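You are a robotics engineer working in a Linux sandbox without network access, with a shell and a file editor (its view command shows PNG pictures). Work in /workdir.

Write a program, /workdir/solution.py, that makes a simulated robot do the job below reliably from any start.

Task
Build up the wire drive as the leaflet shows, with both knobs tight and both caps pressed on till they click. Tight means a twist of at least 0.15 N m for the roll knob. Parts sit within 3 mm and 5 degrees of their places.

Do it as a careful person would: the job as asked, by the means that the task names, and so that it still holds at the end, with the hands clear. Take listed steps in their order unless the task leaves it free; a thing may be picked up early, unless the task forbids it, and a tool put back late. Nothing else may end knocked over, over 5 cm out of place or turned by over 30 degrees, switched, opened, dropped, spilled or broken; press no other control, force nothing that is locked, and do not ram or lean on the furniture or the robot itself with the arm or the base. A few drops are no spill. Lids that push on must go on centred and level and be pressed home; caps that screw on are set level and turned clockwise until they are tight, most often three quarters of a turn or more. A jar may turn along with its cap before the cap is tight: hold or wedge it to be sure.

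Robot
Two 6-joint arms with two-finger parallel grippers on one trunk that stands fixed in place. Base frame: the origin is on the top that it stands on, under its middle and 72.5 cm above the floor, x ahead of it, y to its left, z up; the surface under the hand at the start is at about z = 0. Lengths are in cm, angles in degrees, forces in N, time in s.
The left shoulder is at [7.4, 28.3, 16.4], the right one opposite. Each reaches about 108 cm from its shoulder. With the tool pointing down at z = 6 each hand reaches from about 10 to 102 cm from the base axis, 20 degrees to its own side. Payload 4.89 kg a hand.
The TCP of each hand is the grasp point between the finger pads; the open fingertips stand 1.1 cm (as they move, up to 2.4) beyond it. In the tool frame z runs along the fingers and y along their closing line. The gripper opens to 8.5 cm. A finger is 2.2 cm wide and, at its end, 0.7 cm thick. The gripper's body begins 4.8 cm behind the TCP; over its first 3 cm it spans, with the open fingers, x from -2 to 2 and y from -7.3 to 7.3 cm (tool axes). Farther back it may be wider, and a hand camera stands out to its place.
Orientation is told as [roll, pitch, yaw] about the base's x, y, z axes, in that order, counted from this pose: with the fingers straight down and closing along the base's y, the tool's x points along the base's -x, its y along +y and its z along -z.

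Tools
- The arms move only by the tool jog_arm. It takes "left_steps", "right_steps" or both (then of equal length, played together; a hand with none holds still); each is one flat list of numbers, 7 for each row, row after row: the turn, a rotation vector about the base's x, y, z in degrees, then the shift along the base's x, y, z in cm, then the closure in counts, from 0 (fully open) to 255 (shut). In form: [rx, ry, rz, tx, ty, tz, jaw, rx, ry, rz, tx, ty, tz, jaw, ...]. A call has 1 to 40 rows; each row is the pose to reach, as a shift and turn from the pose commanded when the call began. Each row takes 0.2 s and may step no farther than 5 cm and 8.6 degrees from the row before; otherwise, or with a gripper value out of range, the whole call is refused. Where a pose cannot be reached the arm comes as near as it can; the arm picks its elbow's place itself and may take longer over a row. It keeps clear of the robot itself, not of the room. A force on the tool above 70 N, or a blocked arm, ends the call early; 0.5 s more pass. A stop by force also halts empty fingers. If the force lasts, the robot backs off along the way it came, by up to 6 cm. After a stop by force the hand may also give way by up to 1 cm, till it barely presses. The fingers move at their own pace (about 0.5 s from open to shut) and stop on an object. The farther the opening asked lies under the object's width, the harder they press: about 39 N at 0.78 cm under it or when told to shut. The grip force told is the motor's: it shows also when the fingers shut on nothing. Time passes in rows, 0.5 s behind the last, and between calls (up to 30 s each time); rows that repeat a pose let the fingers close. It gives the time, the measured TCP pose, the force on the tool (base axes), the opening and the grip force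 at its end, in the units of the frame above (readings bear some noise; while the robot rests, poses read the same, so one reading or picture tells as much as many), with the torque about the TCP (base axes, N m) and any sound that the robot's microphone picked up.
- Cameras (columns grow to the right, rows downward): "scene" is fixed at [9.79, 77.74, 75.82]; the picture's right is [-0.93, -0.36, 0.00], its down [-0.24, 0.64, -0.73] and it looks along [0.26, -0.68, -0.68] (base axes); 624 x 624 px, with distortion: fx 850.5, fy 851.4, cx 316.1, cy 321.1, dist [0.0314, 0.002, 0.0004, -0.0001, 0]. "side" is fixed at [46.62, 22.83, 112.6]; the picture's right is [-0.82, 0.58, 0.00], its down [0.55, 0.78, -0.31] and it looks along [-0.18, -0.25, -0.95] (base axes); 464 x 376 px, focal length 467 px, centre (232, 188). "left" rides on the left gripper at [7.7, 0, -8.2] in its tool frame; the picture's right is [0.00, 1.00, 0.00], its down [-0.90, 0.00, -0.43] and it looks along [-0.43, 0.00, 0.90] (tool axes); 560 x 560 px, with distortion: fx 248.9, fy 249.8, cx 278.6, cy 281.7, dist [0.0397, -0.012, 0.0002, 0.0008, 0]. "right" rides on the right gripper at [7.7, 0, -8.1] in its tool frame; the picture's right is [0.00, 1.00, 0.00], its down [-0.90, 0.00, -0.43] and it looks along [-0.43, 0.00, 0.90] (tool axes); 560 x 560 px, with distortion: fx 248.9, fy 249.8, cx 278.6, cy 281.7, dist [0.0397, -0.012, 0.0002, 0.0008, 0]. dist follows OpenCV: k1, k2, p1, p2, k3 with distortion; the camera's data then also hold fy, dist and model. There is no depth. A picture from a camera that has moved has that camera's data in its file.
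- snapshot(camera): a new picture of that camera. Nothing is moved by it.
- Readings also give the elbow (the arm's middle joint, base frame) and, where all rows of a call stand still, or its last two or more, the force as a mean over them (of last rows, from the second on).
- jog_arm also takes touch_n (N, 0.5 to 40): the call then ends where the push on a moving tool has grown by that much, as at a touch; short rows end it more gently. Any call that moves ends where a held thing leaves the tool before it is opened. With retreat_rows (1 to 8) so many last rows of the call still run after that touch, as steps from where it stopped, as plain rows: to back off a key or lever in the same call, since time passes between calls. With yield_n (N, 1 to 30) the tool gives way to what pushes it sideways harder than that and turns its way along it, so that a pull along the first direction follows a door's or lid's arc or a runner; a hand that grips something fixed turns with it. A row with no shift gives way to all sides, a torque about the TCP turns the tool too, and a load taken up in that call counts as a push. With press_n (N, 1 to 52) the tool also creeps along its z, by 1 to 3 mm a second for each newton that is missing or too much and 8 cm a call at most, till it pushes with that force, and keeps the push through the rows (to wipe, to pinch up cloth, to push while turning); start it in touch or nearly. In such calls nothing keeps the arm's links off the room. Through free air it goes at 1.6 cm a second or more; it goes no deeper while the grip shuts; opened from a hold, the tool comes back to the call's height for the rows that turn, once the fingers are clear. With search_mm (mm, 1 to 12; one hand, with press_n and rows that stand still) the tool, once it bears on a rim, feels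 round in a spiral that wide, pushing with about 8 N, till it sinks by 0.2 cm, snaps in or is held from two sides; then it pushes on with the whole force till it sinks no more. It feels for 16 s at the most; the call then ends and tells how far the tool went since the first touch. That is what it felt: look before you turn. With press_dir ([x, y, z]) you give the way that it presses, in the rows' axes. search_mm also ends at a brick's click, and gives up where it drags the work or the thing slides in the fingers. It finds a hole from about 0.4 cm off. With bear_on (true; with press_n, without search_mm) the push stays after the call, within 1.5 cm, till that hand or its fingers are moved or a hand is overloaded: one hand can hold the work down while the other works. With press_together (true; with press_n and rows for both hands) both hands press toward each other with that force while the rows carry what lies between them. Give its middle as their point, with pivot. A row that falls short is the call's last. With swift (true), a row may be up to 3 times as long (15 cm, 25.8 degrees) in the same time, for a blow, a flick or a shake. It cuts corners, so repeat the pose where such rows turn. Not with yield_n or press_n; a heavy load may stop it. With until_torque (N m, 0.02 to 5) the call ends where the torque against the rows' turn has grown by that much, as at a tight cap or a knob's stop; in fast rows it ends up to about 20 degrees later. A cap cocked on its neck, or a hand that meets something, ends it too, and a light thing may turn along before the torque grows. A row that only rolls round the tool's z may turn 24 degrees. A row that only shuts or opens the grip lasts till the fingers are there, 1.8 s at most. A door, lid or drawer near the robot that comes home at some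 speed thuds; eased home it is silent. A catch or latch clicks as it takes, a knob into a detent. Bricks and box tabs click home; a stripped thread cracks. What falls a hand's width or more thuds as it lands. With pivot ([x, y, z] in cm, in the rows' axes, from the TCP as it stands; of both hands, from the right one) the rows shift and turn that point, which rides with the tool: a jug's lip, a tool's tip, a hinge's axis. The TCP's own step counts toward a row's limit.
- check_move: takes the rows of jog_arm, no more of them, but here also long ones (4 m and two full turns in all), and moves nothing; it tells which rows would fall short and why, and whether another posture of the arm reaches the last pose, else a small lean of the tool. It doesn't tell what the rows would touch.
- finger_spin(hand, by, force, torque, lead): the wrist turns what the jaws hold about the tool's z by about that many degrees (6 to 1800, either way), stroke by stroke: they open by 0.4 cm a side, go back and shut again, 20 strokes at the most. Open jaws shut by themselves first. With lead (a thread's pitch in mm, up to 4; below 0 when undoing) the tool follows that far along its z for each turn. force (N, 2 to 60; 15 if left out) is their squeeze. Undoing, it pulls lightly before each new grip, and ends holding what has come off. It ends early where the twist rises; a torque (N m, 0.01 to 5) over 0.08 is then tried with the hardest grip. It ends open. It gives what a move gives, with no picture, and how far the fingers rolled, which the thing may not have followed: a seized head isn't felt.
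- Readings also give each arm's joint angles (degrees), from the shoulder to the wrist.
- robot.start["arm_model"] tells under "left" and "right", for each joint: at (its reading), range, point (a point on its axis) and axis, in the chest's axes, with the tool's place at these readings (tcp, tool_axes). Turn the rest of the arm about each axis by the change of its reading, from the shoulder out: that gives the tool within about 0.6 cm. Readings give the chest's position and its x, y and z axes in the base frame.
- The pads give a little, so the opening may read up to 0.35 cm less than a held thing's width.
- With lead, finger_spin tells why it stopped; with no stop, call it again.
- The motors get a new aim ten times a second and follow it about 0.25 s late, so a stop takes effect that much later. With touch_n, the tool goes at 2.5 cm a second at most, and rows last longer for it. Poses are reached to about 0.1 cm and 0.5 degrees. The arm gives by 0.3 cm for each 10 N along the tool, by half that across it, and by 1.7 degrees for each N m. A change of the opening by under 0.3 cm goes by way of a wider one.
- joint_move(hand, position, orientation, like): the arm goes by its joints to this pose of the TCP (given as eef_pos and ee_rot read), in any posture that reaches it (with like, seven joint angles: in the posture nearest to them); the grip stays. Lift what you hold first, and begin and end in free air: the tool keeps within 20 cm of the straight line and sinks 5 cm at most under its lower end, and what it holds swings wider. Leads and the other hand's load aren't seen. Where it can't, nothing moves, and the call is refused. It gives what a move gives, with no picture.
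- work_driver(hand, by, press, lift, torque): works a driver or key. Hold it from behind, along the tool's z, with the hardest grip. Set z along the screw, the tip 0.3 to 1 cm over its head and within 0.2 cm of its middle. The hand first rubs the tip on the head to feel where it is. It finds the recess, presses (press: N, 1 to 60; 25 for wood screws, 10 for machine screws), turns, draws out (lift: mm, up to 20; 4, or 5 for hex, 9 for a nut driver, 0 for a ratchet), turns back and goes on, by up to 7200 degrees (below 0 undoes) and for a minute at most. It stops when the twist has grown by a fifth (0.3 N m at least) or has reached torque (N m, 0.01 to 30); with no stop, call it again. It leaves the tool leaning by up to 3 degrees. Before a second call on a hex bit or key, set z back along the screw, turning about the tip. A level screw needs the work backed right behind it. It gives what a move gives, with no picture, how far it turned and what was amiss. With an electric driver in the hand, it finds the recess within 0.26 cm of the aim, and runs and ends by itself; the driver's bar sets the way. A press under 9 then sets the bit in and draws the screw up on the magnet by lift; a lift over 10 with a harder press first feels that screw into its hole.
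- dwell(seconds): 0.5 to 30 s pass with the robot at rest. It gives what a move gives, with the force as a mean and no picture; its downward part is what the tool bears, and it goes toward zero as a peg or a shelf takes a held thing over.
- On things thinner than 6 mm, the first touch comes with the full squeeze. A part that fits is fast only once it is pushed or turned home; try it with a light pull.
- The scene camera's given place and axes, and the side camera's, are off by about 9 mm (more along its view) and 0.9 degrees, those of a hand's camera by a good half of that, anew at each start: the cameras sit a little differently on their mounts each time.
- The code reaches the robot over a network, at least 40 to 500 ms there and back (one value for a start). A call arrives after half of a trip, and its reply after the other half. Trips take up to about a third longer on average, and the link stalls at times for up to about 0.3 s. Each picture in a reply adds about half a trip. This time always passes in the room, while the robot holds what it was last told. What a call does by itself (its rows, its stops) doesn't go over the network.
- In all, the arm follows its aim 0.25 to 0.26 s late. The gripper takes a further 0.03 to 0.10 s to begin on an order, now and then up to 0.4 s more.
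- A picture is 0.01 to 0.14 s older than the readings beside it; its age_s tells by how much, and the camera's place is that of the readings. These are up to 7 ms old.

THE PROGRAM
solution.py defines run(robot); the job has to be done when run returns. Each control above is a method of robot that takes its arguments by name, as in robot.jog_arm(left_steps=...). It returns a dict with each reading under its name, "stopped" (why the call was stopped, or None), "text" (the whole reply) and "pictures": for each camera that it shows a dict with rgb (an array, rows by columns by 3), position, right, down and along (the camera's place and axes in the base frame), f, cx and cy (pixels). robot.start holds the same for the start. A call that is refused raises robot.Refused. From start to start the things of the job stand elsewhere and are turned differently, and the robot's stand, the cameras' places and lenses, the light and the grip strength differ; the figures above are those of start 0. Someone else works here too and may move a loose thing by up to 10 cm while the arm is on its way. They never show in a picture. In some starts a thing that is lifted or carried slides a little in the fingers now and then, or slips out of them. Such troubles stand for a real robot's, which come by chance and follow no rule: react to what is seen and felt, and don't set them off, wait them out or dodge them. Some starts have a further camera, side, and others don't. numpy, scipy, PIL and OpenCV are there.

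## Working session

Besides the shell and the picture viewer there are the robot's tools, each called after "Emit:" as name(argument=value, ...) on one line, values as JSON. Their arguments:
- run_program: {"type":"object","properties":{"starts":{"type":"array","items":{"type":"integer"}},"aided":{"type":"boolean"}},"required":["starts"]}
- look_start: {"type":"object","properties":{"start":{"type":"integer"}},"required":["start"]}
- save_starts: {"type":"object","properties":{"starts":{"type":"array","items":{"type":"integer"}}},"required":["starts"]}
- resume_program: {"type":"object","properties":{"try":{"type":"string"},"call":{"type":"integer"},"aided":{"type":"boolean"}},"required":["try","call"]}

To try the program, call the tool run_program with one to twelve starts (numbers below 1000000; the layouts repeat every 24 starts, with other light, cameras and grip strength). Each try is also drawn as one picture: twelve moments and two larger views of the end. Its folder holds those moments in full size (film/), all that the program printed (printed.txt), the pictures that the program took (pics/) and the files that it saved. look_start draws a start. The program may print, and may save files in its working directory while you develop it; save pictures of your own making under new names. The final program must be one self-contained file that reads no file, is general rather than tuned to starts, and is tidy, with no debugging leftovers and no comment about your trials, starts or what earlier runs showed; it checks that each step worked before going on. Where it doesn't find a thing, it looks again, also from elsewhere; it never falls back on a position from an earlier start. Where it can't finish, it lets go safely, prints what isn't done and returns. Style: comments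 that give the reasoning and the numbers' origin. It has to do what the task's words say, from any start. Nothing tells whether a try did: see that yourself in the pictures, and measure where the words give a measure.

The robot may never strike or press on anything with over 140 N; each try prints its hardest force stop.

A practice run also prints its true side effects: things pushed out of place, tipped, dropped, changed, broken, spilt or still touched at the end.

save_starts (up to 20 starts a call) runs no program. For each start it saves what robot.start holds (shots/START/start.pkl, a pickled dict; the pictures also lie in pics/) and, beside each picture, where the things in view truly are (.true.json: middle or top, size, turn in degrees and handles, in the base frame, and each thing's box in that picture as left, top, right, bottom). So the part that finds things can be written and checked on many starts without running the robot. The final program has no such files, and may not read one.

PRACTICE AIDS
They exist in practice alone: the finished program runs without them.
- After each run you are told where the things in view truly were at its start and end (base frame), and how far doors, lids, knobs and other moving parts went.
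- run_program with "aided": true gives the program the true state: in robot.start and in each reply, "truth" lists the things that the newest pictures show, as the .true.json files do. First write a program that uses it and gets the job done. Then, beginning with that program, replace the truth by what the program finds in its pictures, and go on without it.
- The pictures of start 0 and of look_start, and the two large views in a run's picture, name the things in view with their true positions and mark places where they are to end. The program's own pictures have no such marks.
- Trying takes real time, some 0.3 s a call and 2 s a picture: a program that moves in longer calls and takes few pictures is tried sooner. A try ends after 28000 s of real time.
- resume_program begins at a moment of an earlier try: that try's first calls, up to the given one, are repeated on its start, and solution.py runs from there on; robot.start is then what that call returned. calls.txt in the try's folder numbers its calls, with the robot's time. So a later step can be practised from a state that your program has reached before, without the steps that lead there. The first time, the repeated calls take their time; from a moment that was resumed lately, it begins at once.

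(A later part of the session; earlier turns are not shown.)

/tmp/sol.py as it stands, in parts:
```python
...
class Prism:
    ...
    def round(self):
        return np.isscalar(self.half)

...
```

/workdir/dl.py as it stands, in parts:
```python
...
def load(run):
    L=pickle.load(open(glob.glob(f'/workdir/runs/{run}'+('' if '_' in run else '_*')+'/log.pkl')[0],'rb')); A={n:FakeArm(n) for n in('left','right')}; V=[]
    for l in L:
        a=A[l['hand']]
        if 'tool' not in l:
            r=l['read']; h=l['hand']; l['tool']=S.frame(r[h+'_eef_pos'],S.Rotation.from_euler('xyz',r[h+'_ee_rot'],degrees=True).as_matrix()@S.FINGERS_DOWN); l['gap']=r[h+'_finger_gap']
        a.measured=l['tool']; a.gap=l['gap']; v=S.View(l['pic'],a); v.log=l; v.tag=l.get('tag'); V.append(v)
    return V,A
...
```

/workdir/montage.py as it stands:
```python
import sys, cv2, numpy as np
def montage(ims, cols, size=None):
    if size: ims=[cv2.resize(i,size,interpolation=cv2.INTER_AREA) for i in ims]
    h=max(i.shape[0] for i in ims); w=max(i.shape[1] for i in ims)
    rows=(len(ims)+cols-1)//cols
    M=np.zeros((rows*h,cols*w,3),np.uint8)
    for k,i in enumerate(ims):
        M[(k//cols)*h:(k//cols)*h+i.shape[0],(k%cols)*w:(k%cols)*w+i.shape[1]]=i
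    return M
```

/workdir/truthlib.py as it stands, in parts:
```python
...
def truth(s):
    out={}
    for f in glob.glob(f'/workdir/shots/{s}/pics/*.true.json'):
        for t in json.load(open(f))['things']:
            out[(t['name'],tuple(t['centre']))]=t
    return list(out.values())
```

```bash
cd /workdir; cat src/p5_plan.py src/dev_survey.py dl.py t2.py
```

```text
# ---------------------------------------------------------------------------- room for the hand

# From the robot's arm model: the wrist's middle lies 24.2 behind the TCP, 13.3 beside the plane
# of the upper arm and forearm, and 10 ahead of the forearm's end. Its housings are 5.5 in radius.
WRIST_BACK, WRIST_ASIDE, WRIST_AHEAD, WRIST_RADIUS = 24.2, 13.3, 10.0, 5.5
TWIST_LIMIT = 165       # the last joint ends at 175
TRAVEL_HEIGHT = 16.5    # what is held then clears the fixture's highest pins by 1.5


@lru_cache(maxsize=None)
def hand_points(gap):
    """Points on the hand's surface in the tool frame, closest together at the fingertips."""
    profile = finger_profile(gap)[::-1]
    points = []
    for z in np.r_[profile[-1, 0] - np.arange(0, 3, 0.4), np.arange(-1.5, -8, -0.9)]:
        half, inner, outer = [np.interp(z, profile[:, 0], column) for column in profile[:, 1:].T]
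        points += [(x, side * y, z) for side in (1, -1) for x in np.linspace(-half, half, 7)
                   for y in np.linspace(inner, outer, 3 if z > -3 else 7)]
    # The palm and flange are some 4.3 in radius; the camera is a 4.5 cube behind its lens.
    points += [(4.3 * np.cos(a), 4.3 * np.sin(a), z) for a in np.radians(range(0, 360, 20)) for z in np.arange(-8, -22, -1.5)]
    cube = np.stack(np.meshgrid(*[np.linspace(-2.3, 2.3, 5)] * 2, np.linspace(-4, 0.5, 4)), -1).reshape(-1, 3)
    return np.vstack([points, apply(CAMERA_MOUNT, cube)])


def gap_between(points, obstacles):
    """The least distance of these points from the obstacles, each taken to reach down to the bench."""
    return min(distance_to(shape, pose, points, endless=True).min() for shape, pose in obstacles)


def lean_of(pose):
    return np.degrees(np.arcsin(np.clip(pose[2, 0], -1, 1)))


def arm_heading(arm, pose):
    """Which way the arm's plane points when the tool is at this pose."""
    wrist = apply(pose, [0, 0, -WRIST_BACK])[:2] - arm.base
    aside = np.arcsin(min(WRIST_ASIDE / np.hypot(*wrist), 1.0))
    return np.degrees(np.arctan2(wrist[1], wrist[0]) + arm.side * aside)


def twist_of(arm, pose):
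    """About the last joint's angle at this pose."""
    return wrap(yaw_of(pose) - arm_heading(arm, pose))


def wrist_room(arm, pose, obstacles):
    """How far the wrist and the forearm's end stay from the obstacles."""
    joints = [(0, 0, 0), (-WRIST_AHEAD, 0, 0)] + [(-WRIST_AHEAD - back, arm.side * WRIST_ASIDE, 0) for back in (0, 8, 16)]
    place = frame(apply(pose, [0, 0, -WRIST_BACK]), turn('z', arm_heading(arm, pose)))
    return gap_between(apply(place, joints), obstacles) - WRIST_RADIUS


def swing(arm, start, goal, height, turning):
    """A way between two poses: up to `height`, round the arm's own base, and down.

    Going round keeps the hand out of the ring near the base that it cannot reach. The twist goes
    straight from one value to the other, so the last joint never passes its end; `turning`
    gives the part of the way (from, to) in which it does so.
    """
    ends = []
    for pose in (start, goal):
        x, y = pose[:2, 3] - arm.base
        ends.append(np.array([np.hypot(x, y), np.arctan2(y, x), max(height, pose[2, 3]), twist_of(arm, pose), lean_of(pose)]))
    change = ends[1] - ends[0]
    count = int(np.ceil(max(np.linalg.norm(goal[:2, 3] - start[:2, 3]) / 8, abs(change[3]) / 25 / np.ptp(turning), 2)))
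    way = [frame([*start[:2, 3], ends[0][2]], start[:3, :3])]
    for k in range(1, count):
        radius, bearing, z = (ends[0] + change * k / count)[:3]
        twist, lean = (ends[0] + change * np.interp(k / count, turning, (0, 1)))[3:]
        x, y = arm.base + radius * np.array([np.cos(bearing), np.sin(bearing)])
        yaw = twist + np.degrees(bearing)
        for _ in range(4):      # a leaning tool's yaw moves its wrist, and so the arm's heading
            yaw = twist + arm_heading(arm, tool_pose(x, y, z, yaw, lean))
        way.append(tool_pose(x, y, z, yaw, lean))
    return way + [frame([*goal[:2, 3], ends[1][2]], goal[:3, :3]), goal]

import pickle
def both(robot,arms,goals):
    paths=[between(a.aim,g,4,8) for a,g in zip(arms,goals)]; n=max(map(len,paths))+1
    o=robot.jog_arm(**{a.name+'_steps':a.rows(p+[p[-1]]*(n-len(p))) for a,p in zip(arms,paths)})
    for a,g in zip(arms,goals):
        a.read(o); a.aim=g
        if np.linalg.norm(a.measured[:3,3]-g[:3,3])>.7 or o['stopped']: print('FAR',a.name,g[:3,3],o['text'][-400:]); a.aim=a.measured.copy()
def park(a): 
    p=a.base+40*np.array([np.cos(np.radians(25)),a.side*np.sin(np.radians(25))]); return tool_pose(*p,36,0)
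def run(robot):
    arms=[Arm(robot,'left'),Arm(robot,'right')]; LOG=[]; V=[]; T={}
    def look(a,tag):
        o=robot.snapshot(camera=a.name)
        LOG.append(dict(tag=tag,hand=a.name,pic=o['pictures'][a.name],truth=o.get('truth'),tool=a.measured,gap=a.gap,joints=[b.joints for b in arms]))
        for t in (o.get('truth') or []): T[tuple(t['centre'])]=t
        V.append(View(o['pictures'][a.name],a))
    try:
        for x,y,z,lean in((42,36,32,0),(28,36,30,25),(24,13,30,25),(42,13,32,0)):
            both(robot,arms,[tool_pose(x,y*a.side,z,0,lean) for a in arms])
            for a in arms: look(a,'survey')
        for a in arms: a.bench_hue=bench_hue([v for v in V if v.arm is a])
        F=find_fixture(V); env=find_surroundings(V)
        for a in arms:
            b=arms[0] if a is arms[1] else arms[1]
            print('park',b.follow(swing(b,b.aim,park(b),30,(0,1))))
            for x,y,yaw,lean,z in((0,0,-90,0,17),(0,0,0,0,17),(0,0,90,0,17),(1,0,0,25,22)):
                g=F@tool_pose(x,y,z,yaw,lean); w=swing(a,a.aim,g,17,(0,1))
                if a.can_follow(w):
                    s=a.follow(w,settle=2); look(a,'cal')
                    if s: print(s)
                else: print('no cal',a.name,yaw,twist_of(a,g))
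            # hard parts
            for t in T.values():
                c=np.array(t['centre'][:2]); r=c-a.base
                if np.hypot(*r)<25 or np.hypot(*c)<12:
                    out=[]
                    d0=np.degrees(np.arctan2(*(r if np.hypot(*r)<25 else c)[::-1]))
                    for lean in(0,20,35):
                        s=''
                        for dy in((-90,-45,0,45,90,180) if lean==0 else (-40,0,40)):
                            g=tool_pose(*c,2.5,d0+dy,lean); s+='+' if a.can_follow(swing(a,a.aim,g,17,(0,1))) else '-'
                        out.append(s)
                    print(a.name,t['name'],c,'base %.0f mast %.0f'%(np.hypot(*r),np.hypot(*c)),out)
                elif np.hypot(*(c-b.base))<25:
                    print(a.name,t['name'],c,'far %.0f'%np.hypot(*r),''.join('+' if a.can_follow(swing(a,a.aim,tool_pose(*c,2.5,dy),17,(0,1))) else '-' for dy in(0,90,180,270)))
    finally: pickle.dump(LOG,open('log.pkl','wb'))
import pickle,glob,cv2,numpy as np,importlib.util,subprocess,os,sys
import warnings; warnings.simplefilter('ignore')
from montage import montage
from truthlib import truth
np.set_printoptions(suppress=True,linewidth=200,precision=2)
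src=''.join(open(f).read() for f in sorted(glob.glob('/workdir/src/p*.py')))
open('/tmp/sol.py','w').write(src); sys.path.insert(0,'/tmp'); import sol as S
class FakeArm:
    def __init__(s,name): s.name=name; s.mount=S.CAMERA_MOUNT.copy(); s.side=1 if name=='left' else -1; s.base=np.array([6,42.*s.side])
def load(run):
    L=pickle.load(open(glob.glob(f'/workdir/runs/{run}'+('' if '_' in run else '_*')+'/log.pkl')[0],'rb')); A={n:FakeArm(n) for n in('left','right')}; V=[]
    for l in L:
        a=A[l['hand']]
        if 'tool' not in l:
            r=l['read']; h=l['hand']; l['tool']=S.frame(r[h+'_eef_pos'],S.Rotation.from_euler('xyz',r[h+'_ee_rot'],degrees=True).as_matrix()@S.FINGERS_DOWN); l['gap']=r[h+'_finger_gap']
        a.measured=l['tool']; a.gap=l['gap']; v=S.View(l['pic'],a); v.log=l; v.tag=l.get('tag'); V.append(v)
    return V,A
def sethue(V,A):
    for a in A.values():
        vs=[v for v in V if v.arm is a][:4]
        if vs: a.bench_hue=S.bench_hue(vs)
def draw(v,items,zoom=2,crop=None,wire=False):
    im=cv2.resize(np.ascontiguousarray(v.rgb[:,:,::-1]).astype(np.uint8),None,fx=zoom,fy=zoom,interpolation=cv2.INTER_CUBIC)
    for shape,pose in items:
        if wire:
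            P=np.vstack([p.contour(.3)[0]+[p.x,p.y,z] for p in shape for z in(p.foot,p.top)]); P=S.apply(pose,P); miss=np.zeros(len(P))
        else:
            E=S.outline(v,shape,pose); P=E[:,0]
            if not len(P): continue
            miss,_=S.match_edges(v,E,2)
        for u,m in zip(v.project(P),miss):
            if abs(u).max()<2000: cv2.circle(im,tuple(((u+.5)*zoom).astype(int)),1,(255,0,255) if abs(m)<.7 else (0,0,255),-1)
    if crop is not None:
        x0,y0,x1,y1=[int(c*zoom) for c in crop]; im=cv2.copyMakeBorder(im,400,400,400,400,0)[y0+400:y1+400,x0+400:x1+400]
    return im
def tr(V):
    T={}
    for v in V:
        for t in v.log.get('truth') or []: T[tuple(t['centre'])]=t
    return [t for t in T.values() if 'leaf' not in t['name']]
BASES=[(S.ARM_FOOT,S.frame([6,42*s,0])) for s in(1,-1)]
def loadcal(run):
    V,A=load(run); sethue(V,A); F,M=pickle.load(open(glob.glob(f'runs/{run}*/cal.pkl')[0] if '_' not in run else f'runs/{run}/cal.pkl','rb'))
    for k in A: A[k].mount=M[k]
    return V,A,F
def crop(v,p,r=3.5,size=110,layer=False):
    u=v.project(np.array([p]))[0]; k=r*249/np.linalg.norm(v.eye-p)
    if not(0<u[0]<560 and 0<u[1]<420): return None
    src=v.rgb[:,:,::-1] if not layer else v.layer(S.colour_layers)@np.array([[200,200,200],[0,220,255],[0,0,255],[255,120,0]],np.float32)
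    M=np.array([[size/2/k,0,size/2-u[0]*size/2/k],[0,size/2/k,size/2-u[1]*size/2/k]])
    return cv2.warpAffine(np.ascontiguousarray(src),M,(size,size),flags=cv2.INTER_CUBIC).clip(0,255).astype(np.uint8)
from dl import *
import time
SUP={}
for run in sys.argv[1:] or sorted(os.path.basename(p) for p in glob.glob('runs/010_*')):
    V,A=load(run); sethue(V,A); SV=V[:8]; t0=time.time()
    F=S.find_fixture(SV); F0=F
    F,s=S.calibrate(F,V); pickle.dump((F,{k:a.mount for k,a in A.items()}),open(f'runs/{run}/cal.pkl','wb'))
    env=S.find_surroundings(SV); t1=time.time()
    P=S.find_parts(V,[(S.FIXTURE,F),(S.TRUNK,np.eye(4))]+BASES+env)
    print(run,len(V),'F',F[:2,3],'%.2f sup %.2f'%(S.yaw_of(F),s),'wall',env[0][1][0,3].round(1),round(S.yaw_of(env[0][1]),1),'leaf',env[1][1][:2,3],round(S.yaw_of(env[1][1])),'t %.0f %.0f'%(t1-t0,time.time()-t1))
    T=tr(V); used=set(); e=[]
    for t in T:
        c=np.array(t['centre'][:2]); p=min(P,key=lambda p:np.linalg.norm(p.pose[:2,3]-c)); d=p.pose[:2,3]-c
        if np.linalg.norm(d)>2: print('  MISS',t['name'],c); continue
        used.add(p); dy=S.wrap(S.yaw_of(p.pose)-t['yaw'],p.kind.symmetry) if p.kind.symmetry else 0
        if p.kind.name!=t['name'] or np.linalg.norm(d)>.2 or abs(dy)>12 or p.support<.4: print('  BAD',t['name'],c,p.kind.name,d,'%.0f %.2f'%(dy,p.support))
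        else: e.append(d); SUP.setdefault(p.kind.name,[]).append(round(float(p.support),2))
    print('   err',np.mean(e,0),np.std(e,0),[(p.kind.name,p.pose[:2,3].round().tolist(),round(float(p.support),2)) for p in P if p not in used])
for k in SUP: print(k,sorted(SUP[k])[:6],np.median(SUP[k]))
```

View /workdir/start0/pics/000_scene.png

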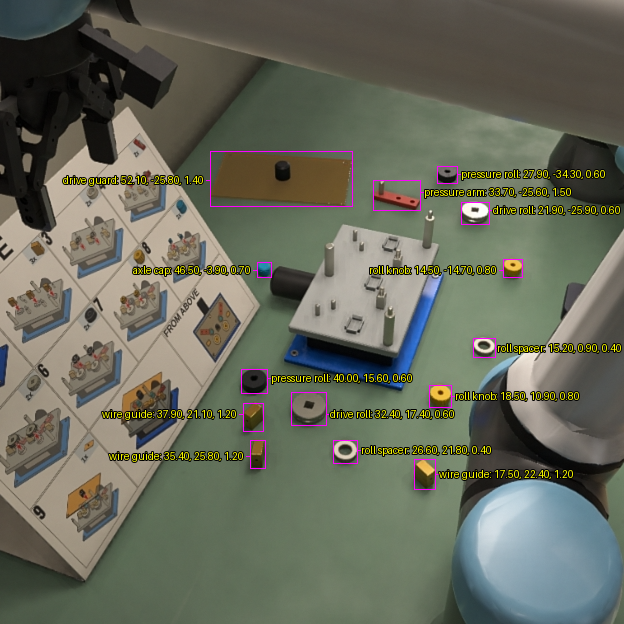

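```bash
cd /workdir; ls; ls runs; cat truthlib.py; cat runs/008_start0/printed.txt | cut -c1-260 | head -70
```

```text
ba1.pkl
ba1.py
ba2.py
ba3.py
ba4.pkl
ba4.py
devlib.txt
dl.py
grid.py
montage.py
ov.py
pics
proto.txt
runs
shots
solution.py
src
start0
t1.py
t2.py
t3.py
t4.py
truthlib.py
v
vis0.py
vis1.py
003_start0
004_start0
005_start0
006_start0
007_start0
008_start0
009_start1
010_start1
010_start10
010_start11
010_start14
010_start15
010_start16
010_start21
010_start22
010_start3
010_start5
010_start6
010_start9
011_start0
import json,glob,numpy as np
def truth(s):
    out={}
    for f in glob.glob(f'/workdir/shots/{s}/pics/*.true.json'):
        for t in json.load(open(f))['things']:
            out[(t['name'],tuple(t['centre']))]=t
    return list(out.values())
CHK [[30, 0, 20], [30, 0, 5]] {'stopped': None, 'text': 'every row is in reach', 'every row is in reach': '', 'pictures': {}}
CHK [[20, 0, 20], [0, 0, 20]] {'stopped': None, 'text': "right hand would fall short: row 2 (row 2: the arm would meet the robot's body; short by 6.7 cm and 0.0 degrees; no clear posture reaches the last pose from here; it does with the tool turned by [-15.0, 
CHK [[20, 0, 20], [7, 0, 20], [7, 0, 3]] {'stopped': None, 'text': "right hand would fall short: row 3 (row 3: the arm would meet the robot's body; short by 15.6 cm and 0.0 degrees; no clear posture reaches the last pose from here; it does with the tool turned
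CHK [[21.9, -25.9, 20], [21.9, -25.9, 2.5], [30, 0, 20]] {'stopped': None, 'text': "right hand would fall short: row 2 (row 2: the arm would meet the robot's body; short by 6.3 cm and 0.0 degrees; another posture of the arm reaches the last pose)", 'right hand
CHK [[35, 32, 30]] {'stopped': None, 'text': 'right hand would fall short: row 1 (row 1: the arm would meet the other arm; short by 8.1 cm and 0.0 degrees; no clear posture reaches the last pose from here; it does with the tool turned by [21.0, 21.0, 0.0] degr
CHK [[30, 0, 20]] {'stopped': None, 'text': 'right hand would fall short: row 1 (row 1: joint 6 at its end (1 is at the shoulder); short by 3.6 cm and 15.0 degrees; another posture of the arm reaches the last pose)', 'right hand would fall short': 'row 1 (row 
FAR [26.58 21.82  3.52] [26.15, 21.65, 3.73] [0.1, 0.0, -45.0] F [0.5, 0.4, -0.6] [-0.04, -0.03, 0.0] gap 4.24 0.1 10.1 []
spacer grip [26.58 21.82  2.52] [26.47, 21.75, 2.49] [0.1, 0.1, -45.0] F [0.2, 0.4, -0.6] [0.02, -0.01, 0.03] gap 2.53 37.9 13.2 []
spacer seat tcp z 8.49
 down [27.96  3.69  8.19] [27.96, 3.66, 8.45] [0.0, 0.0, -89.8] F [-1.5, 1.1, 8.8] [0.04, 0.13, 0.02] gap 2.53 38.8 25.2 []
 open [27.96  3.69  8.19] [27.96, 3.66, 8.46] [0.2, 0.0, -89.8] F [0.1, 0.1, 0.2] [-0.02, 0.02, -0.01] gap 3.13 0.0 26.9 []
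arm grip [10.44 10.55  2.56] [10.51, 10.48, 2.53] [0.1, -0.2, -115.4] F [-0.5, 0.7, -0.5] [0.02, 0.02, -0.02] gap 1.8 38.8 36.9 []
arm seat tcp z 8.53
 down [34.04  6.68  8.52] [34.09, 6.7, 8.52] [-0.1, -0.1, 49.8] F [-0.6, 1.1, -0.2] [0.03, 0.01, -0.02] gap 1.8 38.8 50.2 ['stopped in row 17 (left hand): touch']
 open [34.04  6.68  8.52] [34.04, 6.67, 8.52] [-0.1, -0.1, 49.8] F [-0.2, -0.6, 0.1] [0.0, 0.02, 0.02] gap 2.31 0.1 51.5 []
drive grip [32.41 17.36  2.49] [32.34, 17.38, 2.7] [0.0, 0.0, 1.2] F [1.0, 0.2, 0.3] [0.02, 0.03, 0.0] gap 4.02 38.7 62.0 []
drive seat tcp z 9.5
 down [27.96  3.69 10.64] [28.12, 3.71, 10.64] [0.0, -0.2, 0.0] F [-1.0, -0.4, 0.4] [0.0, -0.02, 0.0] gap 4.02 38.8 71.8 ['stopped in row 15 (left hand): touch']
 search [27.93  3.66  9.52] [27.93, 3.66, 9.52] [0.2, -0.5, -0.1] F [0.1, -0.2, 2.4] [-0.05, -0.03, 0.0] gap 4.02 38.5 76.5 ['the left tool went since the first touch: [-0.18, -0.05, -1.14]', 'stopped in row 3 (left hand): it sank and bears again, or is held f
 open [27.93  3.66  9.52] [27.92, 3.66, 9.52] [0.2, -0.5, 0.0] F [-0.3, -0.3, 0.2] [0.01, 0.0, 0.03] gap 4.54 0.2 77.6 []
press grip [40.03 15.55  2.59] [40.02, 15.51, 2.48] [0.2, -0.5, 0.0] F [-1.0, 0.5, -0.8] [0.01, -0.02, 0.03] gap 3.0 38.5 87.5 []
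press seat tcp z 9.28
 down [31.54  3.69  8.98] [31.48, 3.64, 9.28] [0.1, -0.7, 15.0] F [-0.7, -1.8, 7.8] [0.11, 0.0, 0.03] gap 3.0 38.9 97.9 []
 open [31.54  3.69  8.98] [31.48, 3.64, 9.28] [0.2, -0.6, 15.0] F [0.7, 0.1, 0.1] [-0.04, 0.04, -0.01] gap 3.49 0.1 99.5 []
knob grip [18.46 10.93  2.93] [18.49, 10.92, 2.95] [0.2, -0.5, 0.1] F [-0.3, -0.2, -0.8] [0.01, 0.0, 0.0] gap 2.32 38.6 109.1 []
knob seat tcp z 10.95
 down [27.96  3.69 11.59] [27.95, 3.67, 11.59] [0.2, -0.6, 0.0] F [0.4, -0.1, 0.3] [0.03, -0.05, 0.01] gap 2.32 38.4 117.9 ['stopped in row 11 (left hand): touch']
 knob [27.96  3.69 11.59] [27.94, 3.67, 11.59] [0.3, -0.6, 0.1] F [2.9, 0.3, 0.4] [0.04, -0.06, -0.05] gap 2.32 38.6 119.2 []
 spin [27.96  3.69 11.59] [27.9, 3.71, 11.21] [-0.1, 0.3, 179.7] F [-0.2, 1.5, -0.4] [-0.01, 0.03, 0.04] gap 3.55 0.0 179.6 ['fingers rolled: 1080.0', 'strokes: 7']
 spin [27.96  3.69 11.59] [27.97, 3.7, 10.99] [0.6, 0.7, 179.2] F [0.3, 0.2, -0.2] [-0.02, 0.01, 0.0] gap 3.55 0.0 246.2 ['fingers rolled: 1080.0', 'strokes: 7']
 spin [27.96  3.69 11.59] [27.99, 3.68, 11.0] [-0.1, -0.6, -20.1] F [0.3, -0.8, -0.4] [-0.02, 0.0, -0.02] gap 3.55 0.2 265.6 ['fingers rolled: 11.0', 'strokes: 2', 'stopped: the twist at the wrist rose to the torque asked for']
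 open [27.99  3.68 11.  ] [27.99, 3.68, 11.0] [-0.1, -0.6, -20.1] F [0.4, 0.2, 0.1] [0.02, -0.02, 0.02] gap 2.91 0.0 267.0 []
guard grip [ 52.08 -25.75   3.28] [52.28, -25.52, 3.52] [0.0, 0.0, 102.2] F [0.7, -0.7, 0.4] [-0.04, -0.09, 0.01] gap 2.42 39.4 281.6 []
guard seat tcp z 14.12
 down [ 3.060e+01 -1.000e-02  1.409e+01] [30.81, 0.09, 14.09] [0.0, 0.0, 0.1] F [-1.0, -0.3, -1.7] [-0.04, -0.05, 0.0] gap 2.42 38.6 292.8 ['stopped in row 13 (right hand): touch']
 open [ 3.060e+01 -1.000e-02  1.409e+01] [30.76, 0.18, 14.1] [0.0, 0.0, 0.1] F [0.1, -0.8, 1.0] [0.0, -0.02, -0.01] gap 2.88 0.0 294.2 []
```

```bash
cd /workdir; cat proto.txt | head -120; sed -n 1,12p runs/008_start0/calls.txt | cut -c1-200
```

```text
import numpy as np, pickle, re
from scipy.spatial.transform import Rotation as Rot
R0=np.diag([-1.,1,-1]); LOG=[]
STD=('time','chest','left_','right_')
class Arm:
    def __init__(s,robot,name):
        s.r=robot; s.n=name; s.p=np.array(robot.start[name+'_eef_pos']); s.yaw=robot.start[name+'_ee_rot'][2]; s.jaw=0; s.o=robot.start
    def go(s,p=None,yaw=None,gap=None,hold=0,step=4,say=None,z=None,**kw):
        if gap is not None: s.jaw=float(np.clip((8.52-gap)/.0336,0,255))
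        if yaw is None: yaw=s.yaw
        p=s.p.copy() if p is None else np.array(p,float)
        if z is not None: p[2]=z
        d=p-s.p; a=yaw-s.yaw
        n=int(max(1,np.ceil(np.linalg.norm(d)/step),np.ceil(abs(a)/8)))
        rows=[]
        for i in range(1,n+1): rows+=[0,0,a*i/n]+list(d*i/n)+[s.jaw]
        rows+=rows[-7:]*hold
        o=s.r.jog_arm(**{s.n+'_steps':[float(x) for x in rows]},**kw)
        s.p=p; s.yaw=yaw; s.o=o
        m=np.array(o[s.n+'_eef_pos'])
        if o['stopped'] or 'press_n' in kw: s.p[2]=m[2]
        if 'search_mm' in kw: s.p=m
        if np.linalg.norm(m-s.p)>.5: say='FAR'
        if say: s.show(o,say)
        return o
    def show(s,o,say):
        s.o=o; n=s.n
        ex=[l for l in o['text'].split('\n') if not l.startswith(STD) and 'joints allow' not in l]
        print(say,np.round(s.p,2),o[n+'_eef_pos'],o[n+'_ee_rot'],'F',o[n+'_force'],o[n+'_wrist_torque'],'gap',o[n+'_finger_gap'],o[n+'_finger_force'],o['time'],[e[:260].replace('the force on the tool changed by as much as was asked; the commanded pose now lies on the row\'s line, as far along as the tool got','touch') for e in ex])
    def snap(s,tag=''):
        o=s.r.snapshot(camera=s.n)
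        LOG.append(dict(tag=tag,hand=s.n,pic=o['pictures'][s.n],truth=o.get('truth'),read={k:v for k,v in s.o.items() if k not in('pictures','truth')}))
def save(): pickle.dump(LOG,open('log.pkl','wb'))
def ext(g): return np.interp(g,[0,1.8,2.5,3.5,4.5,5.8,7.2,8.5],[2.42,2.41,2.38,2.3,2.18,1.93,1.55,1.08])
O=np.array([30.76,-.01,0])
# width, tip above the part's foot, seat z, first contact above seat
K=dict(guide=(1.2,.9,6,.5),guide2=(2,.9,6,.5),spacer=(2.6,.15,6,3),arm=(1.8,.15,6,1.6),drive=(4,.25,6.8,2.2),press=(3,.25,6.8,2.2),knob=(2.4,.55,8,1),cap=(1.8,.4,8,1),guard=(2.4,.9,10.6,1))
def pick(A,k,xy,yaw):
    w,tip,_,_=K[k]
    A.go([*xy,15.5],yaw,gap=w+1.6,hold=1); A.snap(k+' pre')
    z=tip+ext(w); A.go(z=z+1); A.go(z=z,step=.3,touch_n=8); A.go(gap=-1,hold=2,say=k+' grip'); zz=A.o[A.n+'_eef_pos'][2]
    A.snap(k+' grip'); A.go(z=15.5,hold=1); A.snap(k+' lift'); return zz
def place(A,k,xy,yaw,zz):
    w,tip,seat,first=K[k]
    A.go([*(O[:2]+xy),15.5],yaw); A.go(z=seat+zz+first+.5,hold=1); A.snap(k+' over')
    print(k,'seat tcp z',seat+zz)
    A.go(z=seat+zz-.3,step=.15,touch_n=10,say=' down')
    if A.p[2]>seat+zz+.15 and k not in('knob','cap'):
        A.go(press_n=12,search_mm=4,hold=2,say=' search')
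    if k=='knob':
        A.go(hold=2,say=' knob'); A.snap('knob on'); 
        for i in range(3):
            o=A.r.finger_spin(hand=A.n,by=1080,force=20,torque=.25,lead=1.0); A.show(o,' spin')
            if 'twist' in o['text'] : break
        A.p=np.array(o[A.n+'_eef_pos']); A.yaw=o[A.n+'_ee_rot'][2]
    if k=='cap':
        for f in (10,20,30,40): A.go(press_n=f,hold=5,say=' press%d'%f)
    A.go(gap=w+.5,hold=1,say=' open'); A.go(z=15.5,hold=1); A.go(gap=6,hold=1); A.snap(k+' done')
1 2.0 s jog_arm
2 4.2 s jog_arm
3 4.4 s check_move
4 4.7 s check_move
5 4.9 s check_move
6 5.1 s check_move
7 5.3 s check_move
8 5.6 s check_move
9 7.7 s jog_arm
10 7.9 s snapshot
11 10.1 s jog_arm
12 11.7 s jog_arm
```

```bash
cd /workdir; cat runs/010_start1/printed.txt runs/010_start3/printed.txt runs/010_start6/printed.txt | cut -c1-200; python3 - <<'E'
from truthlib import truth
import numpy as np
for s in range(24):
    T=truth(s)
    print(s,len(T),[ (t['name'].split()[-1][:5],round(t['centre'][0]),round(t['centre'][1])) for t in T if min(np.hypot(t['centre'][0]-6,abs(t['centre'][1])-42)-25,np.hypot(*t['centre'][:2])-12)<0])
E
```

```text
park None
left roll spacer [ 6.2 -5.7] base 48 mast 8 ['------', '-+-', '-+-']
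left roll spacer [ 24.9 -28.2] far 73 ----
left axle cap [8.8 3.7] base 38 mast 10 ['-+-+-+', '+++', '+++']
left axle cap [  7.9 -28.5] far 71 ----
park None
right roll spacer [ 6.2 -5.7] base 36 mast 8 ['-----+', '-+-', '-+-']
right roll spacer [ 24.9 -28.2] base 23 mast 38 ['------', '+++', '+++']
right axle cap [8.8 3.7] base 46 mast 10 ['-+-+--', '+++', '+++']
right axle cap [  7.9 -28.5] base 14 mast 30 ['------', '---', '-+-']
park None
left roll spacer [ 29.4 -41. ] far 86 ----
left drive roll [ 20.9 -31.2] far 75 ----
left pressure arm [ 13.5 -20.6] far 63 ----
park None
right roll spacer [ 29.4 -41. ] base 23 mast 50 ['------', '+++', '+++']
right drive roll [ 20.9 -31.2] base 18 mast 38 ['------', '-++', '+++']
right pressure arm [ 13.5 -20.6] base 23 mast 25 ['------', '+++', '+++']
park None
left drive roll [ 8.1 -5.5] base 48 mast 10 ['-+-+--', '+++', '-++']
park None
right drive roll [ 8.1 -5.5] base 37 mast 10 ['-+-+-+', '+++', '-++']
0 16 [('guide', 18, 22), ('roll', 22, -26), ('roll', 28, -34)]
1 16 [('space', 6, -6), ('space', 25, -28), ('cap', 9, 4), ('cap', 8, -28)]
2 16 [('guide', 16, -25)]
3 16 [('space', 29, -41), ('roll', 21, -31), ('arm', 14, -21)]
4 16 [('arm', 18, -25)]
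5 16 [('space', 18, -26), ('roll', 29, -33), ('knob', 18, -32)]
6 16 [('roll', 8, -6)]
7 16 [('guide', 12, -23), ('roll', 20, 30), ('cap', 20, -33)]
8 16 [('arm', 8, 24), ('knob', 23, 25)]
9 16 [('space', 21, 24), ('roll', 25, 30), ('roll', 11, 2), ('arm', 5, -22)]
10 16 [('guide', 23, -30), ('roll', 7, 18), ('space', 23, -38)]
11 16 [('space', 12, -20), ('roll', 8, -29), ('arm', 17, -31)]
12 16 [('guide', 16, 21), ('space', 8, -25), ('roll', 25, -43), ('cap', 24, -31)]
13 16 [('guide', 4, 11), ('roll', 26, -42)]
14 16 [('guide', 9, -27), ('roll', 4, 9), ('space', 10, 3), ('arm', 22, -41), ('knob', 5, -22)]
15 16 [('guide', 15, -19), ('guide', 9, 5), ('arm', 26, 32), ('cap', 20, -26)]
16 16 [('guide', 18, -45), ('space', 17, -23), ('arm', 11, -3), ('roll', 28, -52), ('arm', 25, -32), ('roll', 24, -40)]
17 16 [('guide', 11, 24), ('roll', 26, 38), ('cap', 20, -32)]
18 16 [('space', 28, -35), ('arm', 20, -26), ('knob', 22, 28)]
19 16 [('roll', 14, -21), ('arm', 22, -23)]
20 16 [('space', 21, -30), ('roll', 19, -38), ('cap', 24, -26)]
21 16 [('guide', 10, -27), ('knob', 21, -44)]
22 16 [('guide', 27, -33), ('roll', 16, -36), ('arm', 28, -41), ('roll', 22, -28)]
23 16 [('roll', 16, 24), ('space', 29, -33), ('cap', 24, -34)]
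```

```bash
cd /workdir; df -h . | tail -1; du -sh runs; ls runs/010_start1/pics | head -12; cat runs/010_start1/pics/$(ls runs/010_start1/pics | grep json | sed -n 7p) | cut -c1-700; python3 - <<'E'
import pickle
L=pickle.load(open('runs/008_start0/log.pkl','rb'))
for k in (2,8): print([t for t in L[k]['truth'] if t['centre'][2]>5])
print(L[0]['pic'].keys())
E
```

```text
/dev/vda        252G  2.1G   80G   3% /
563M	runs
000_left.json
000_left.png
000_right.json
000_right.png
000_scene.json
000_scene.png
000_side.json
000_side.png
002_left.json
002_left.png
003_right.json
003_right.png
{"position": [24.61, 35.94, 40.53], "right": [0.0006, 1.0, -0.0003], "down": [1.0, -0.0006, 0.0081], "along": [0.0081, -0.0003, -1.0], "f": 248.9, "cx": 278.6, "cy": 281.7, "fy": 249.8, "dist": [0.0397, -0.012, 0.0002, 0.0008, 0], "model": "radial", "age_s": 0.043}
[{'name': 'roll spacer', 'centre': [26.8, 21.6, 13.5], 'size': [2.6, 2.6, 0.8], 'yaw': -59.0, 'tilt': 0, 'foot_top_z': [13.1, 13.9]}]
[{'name': 'roll spacer', 'centre': [28.0, 3.6, 6.4], 'size': [2.6, 2.6, 0.8], 'yaw': -104.0, 'tilt': 0, 'foot_top_z': [6.0, 6.8]}, {'name': 'pressure arm', 'centre': [32.9, 5.4, 9.8], 'size': [6.8, 1.8, 3.0], 'yaw': 50.0, 'tilt': 0, 'foot_top_z': [8.3, 11.3]}]
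dict_keys(['position', 'right', 'down', 'along', 'f', 'cx', 'cy', 'fy', 'dist', 'model', 'age_s', 'rgb'])
```

```bash
cd /workdir; cat > t5.py <<'E'
from dl import *
V,A=load('008')
idx=[0,1,3,4,5,6,8,9,10,11,13,14,15,16,18,19,20,21,23,25]
ims=[cv2.resize(np.ascontiguousarray(V[i].rgb[250:450,180:380,::-1]).astype(np.uint8),None,fx=1.3,fy=1.3) for i in idx]
cv2.imwrite('v/a.png',np.vstack([np.hstack(ims[i:i+4]) for i in range(0,20,4)]))
E
python3 t5.py
```

```text
(no output)
```

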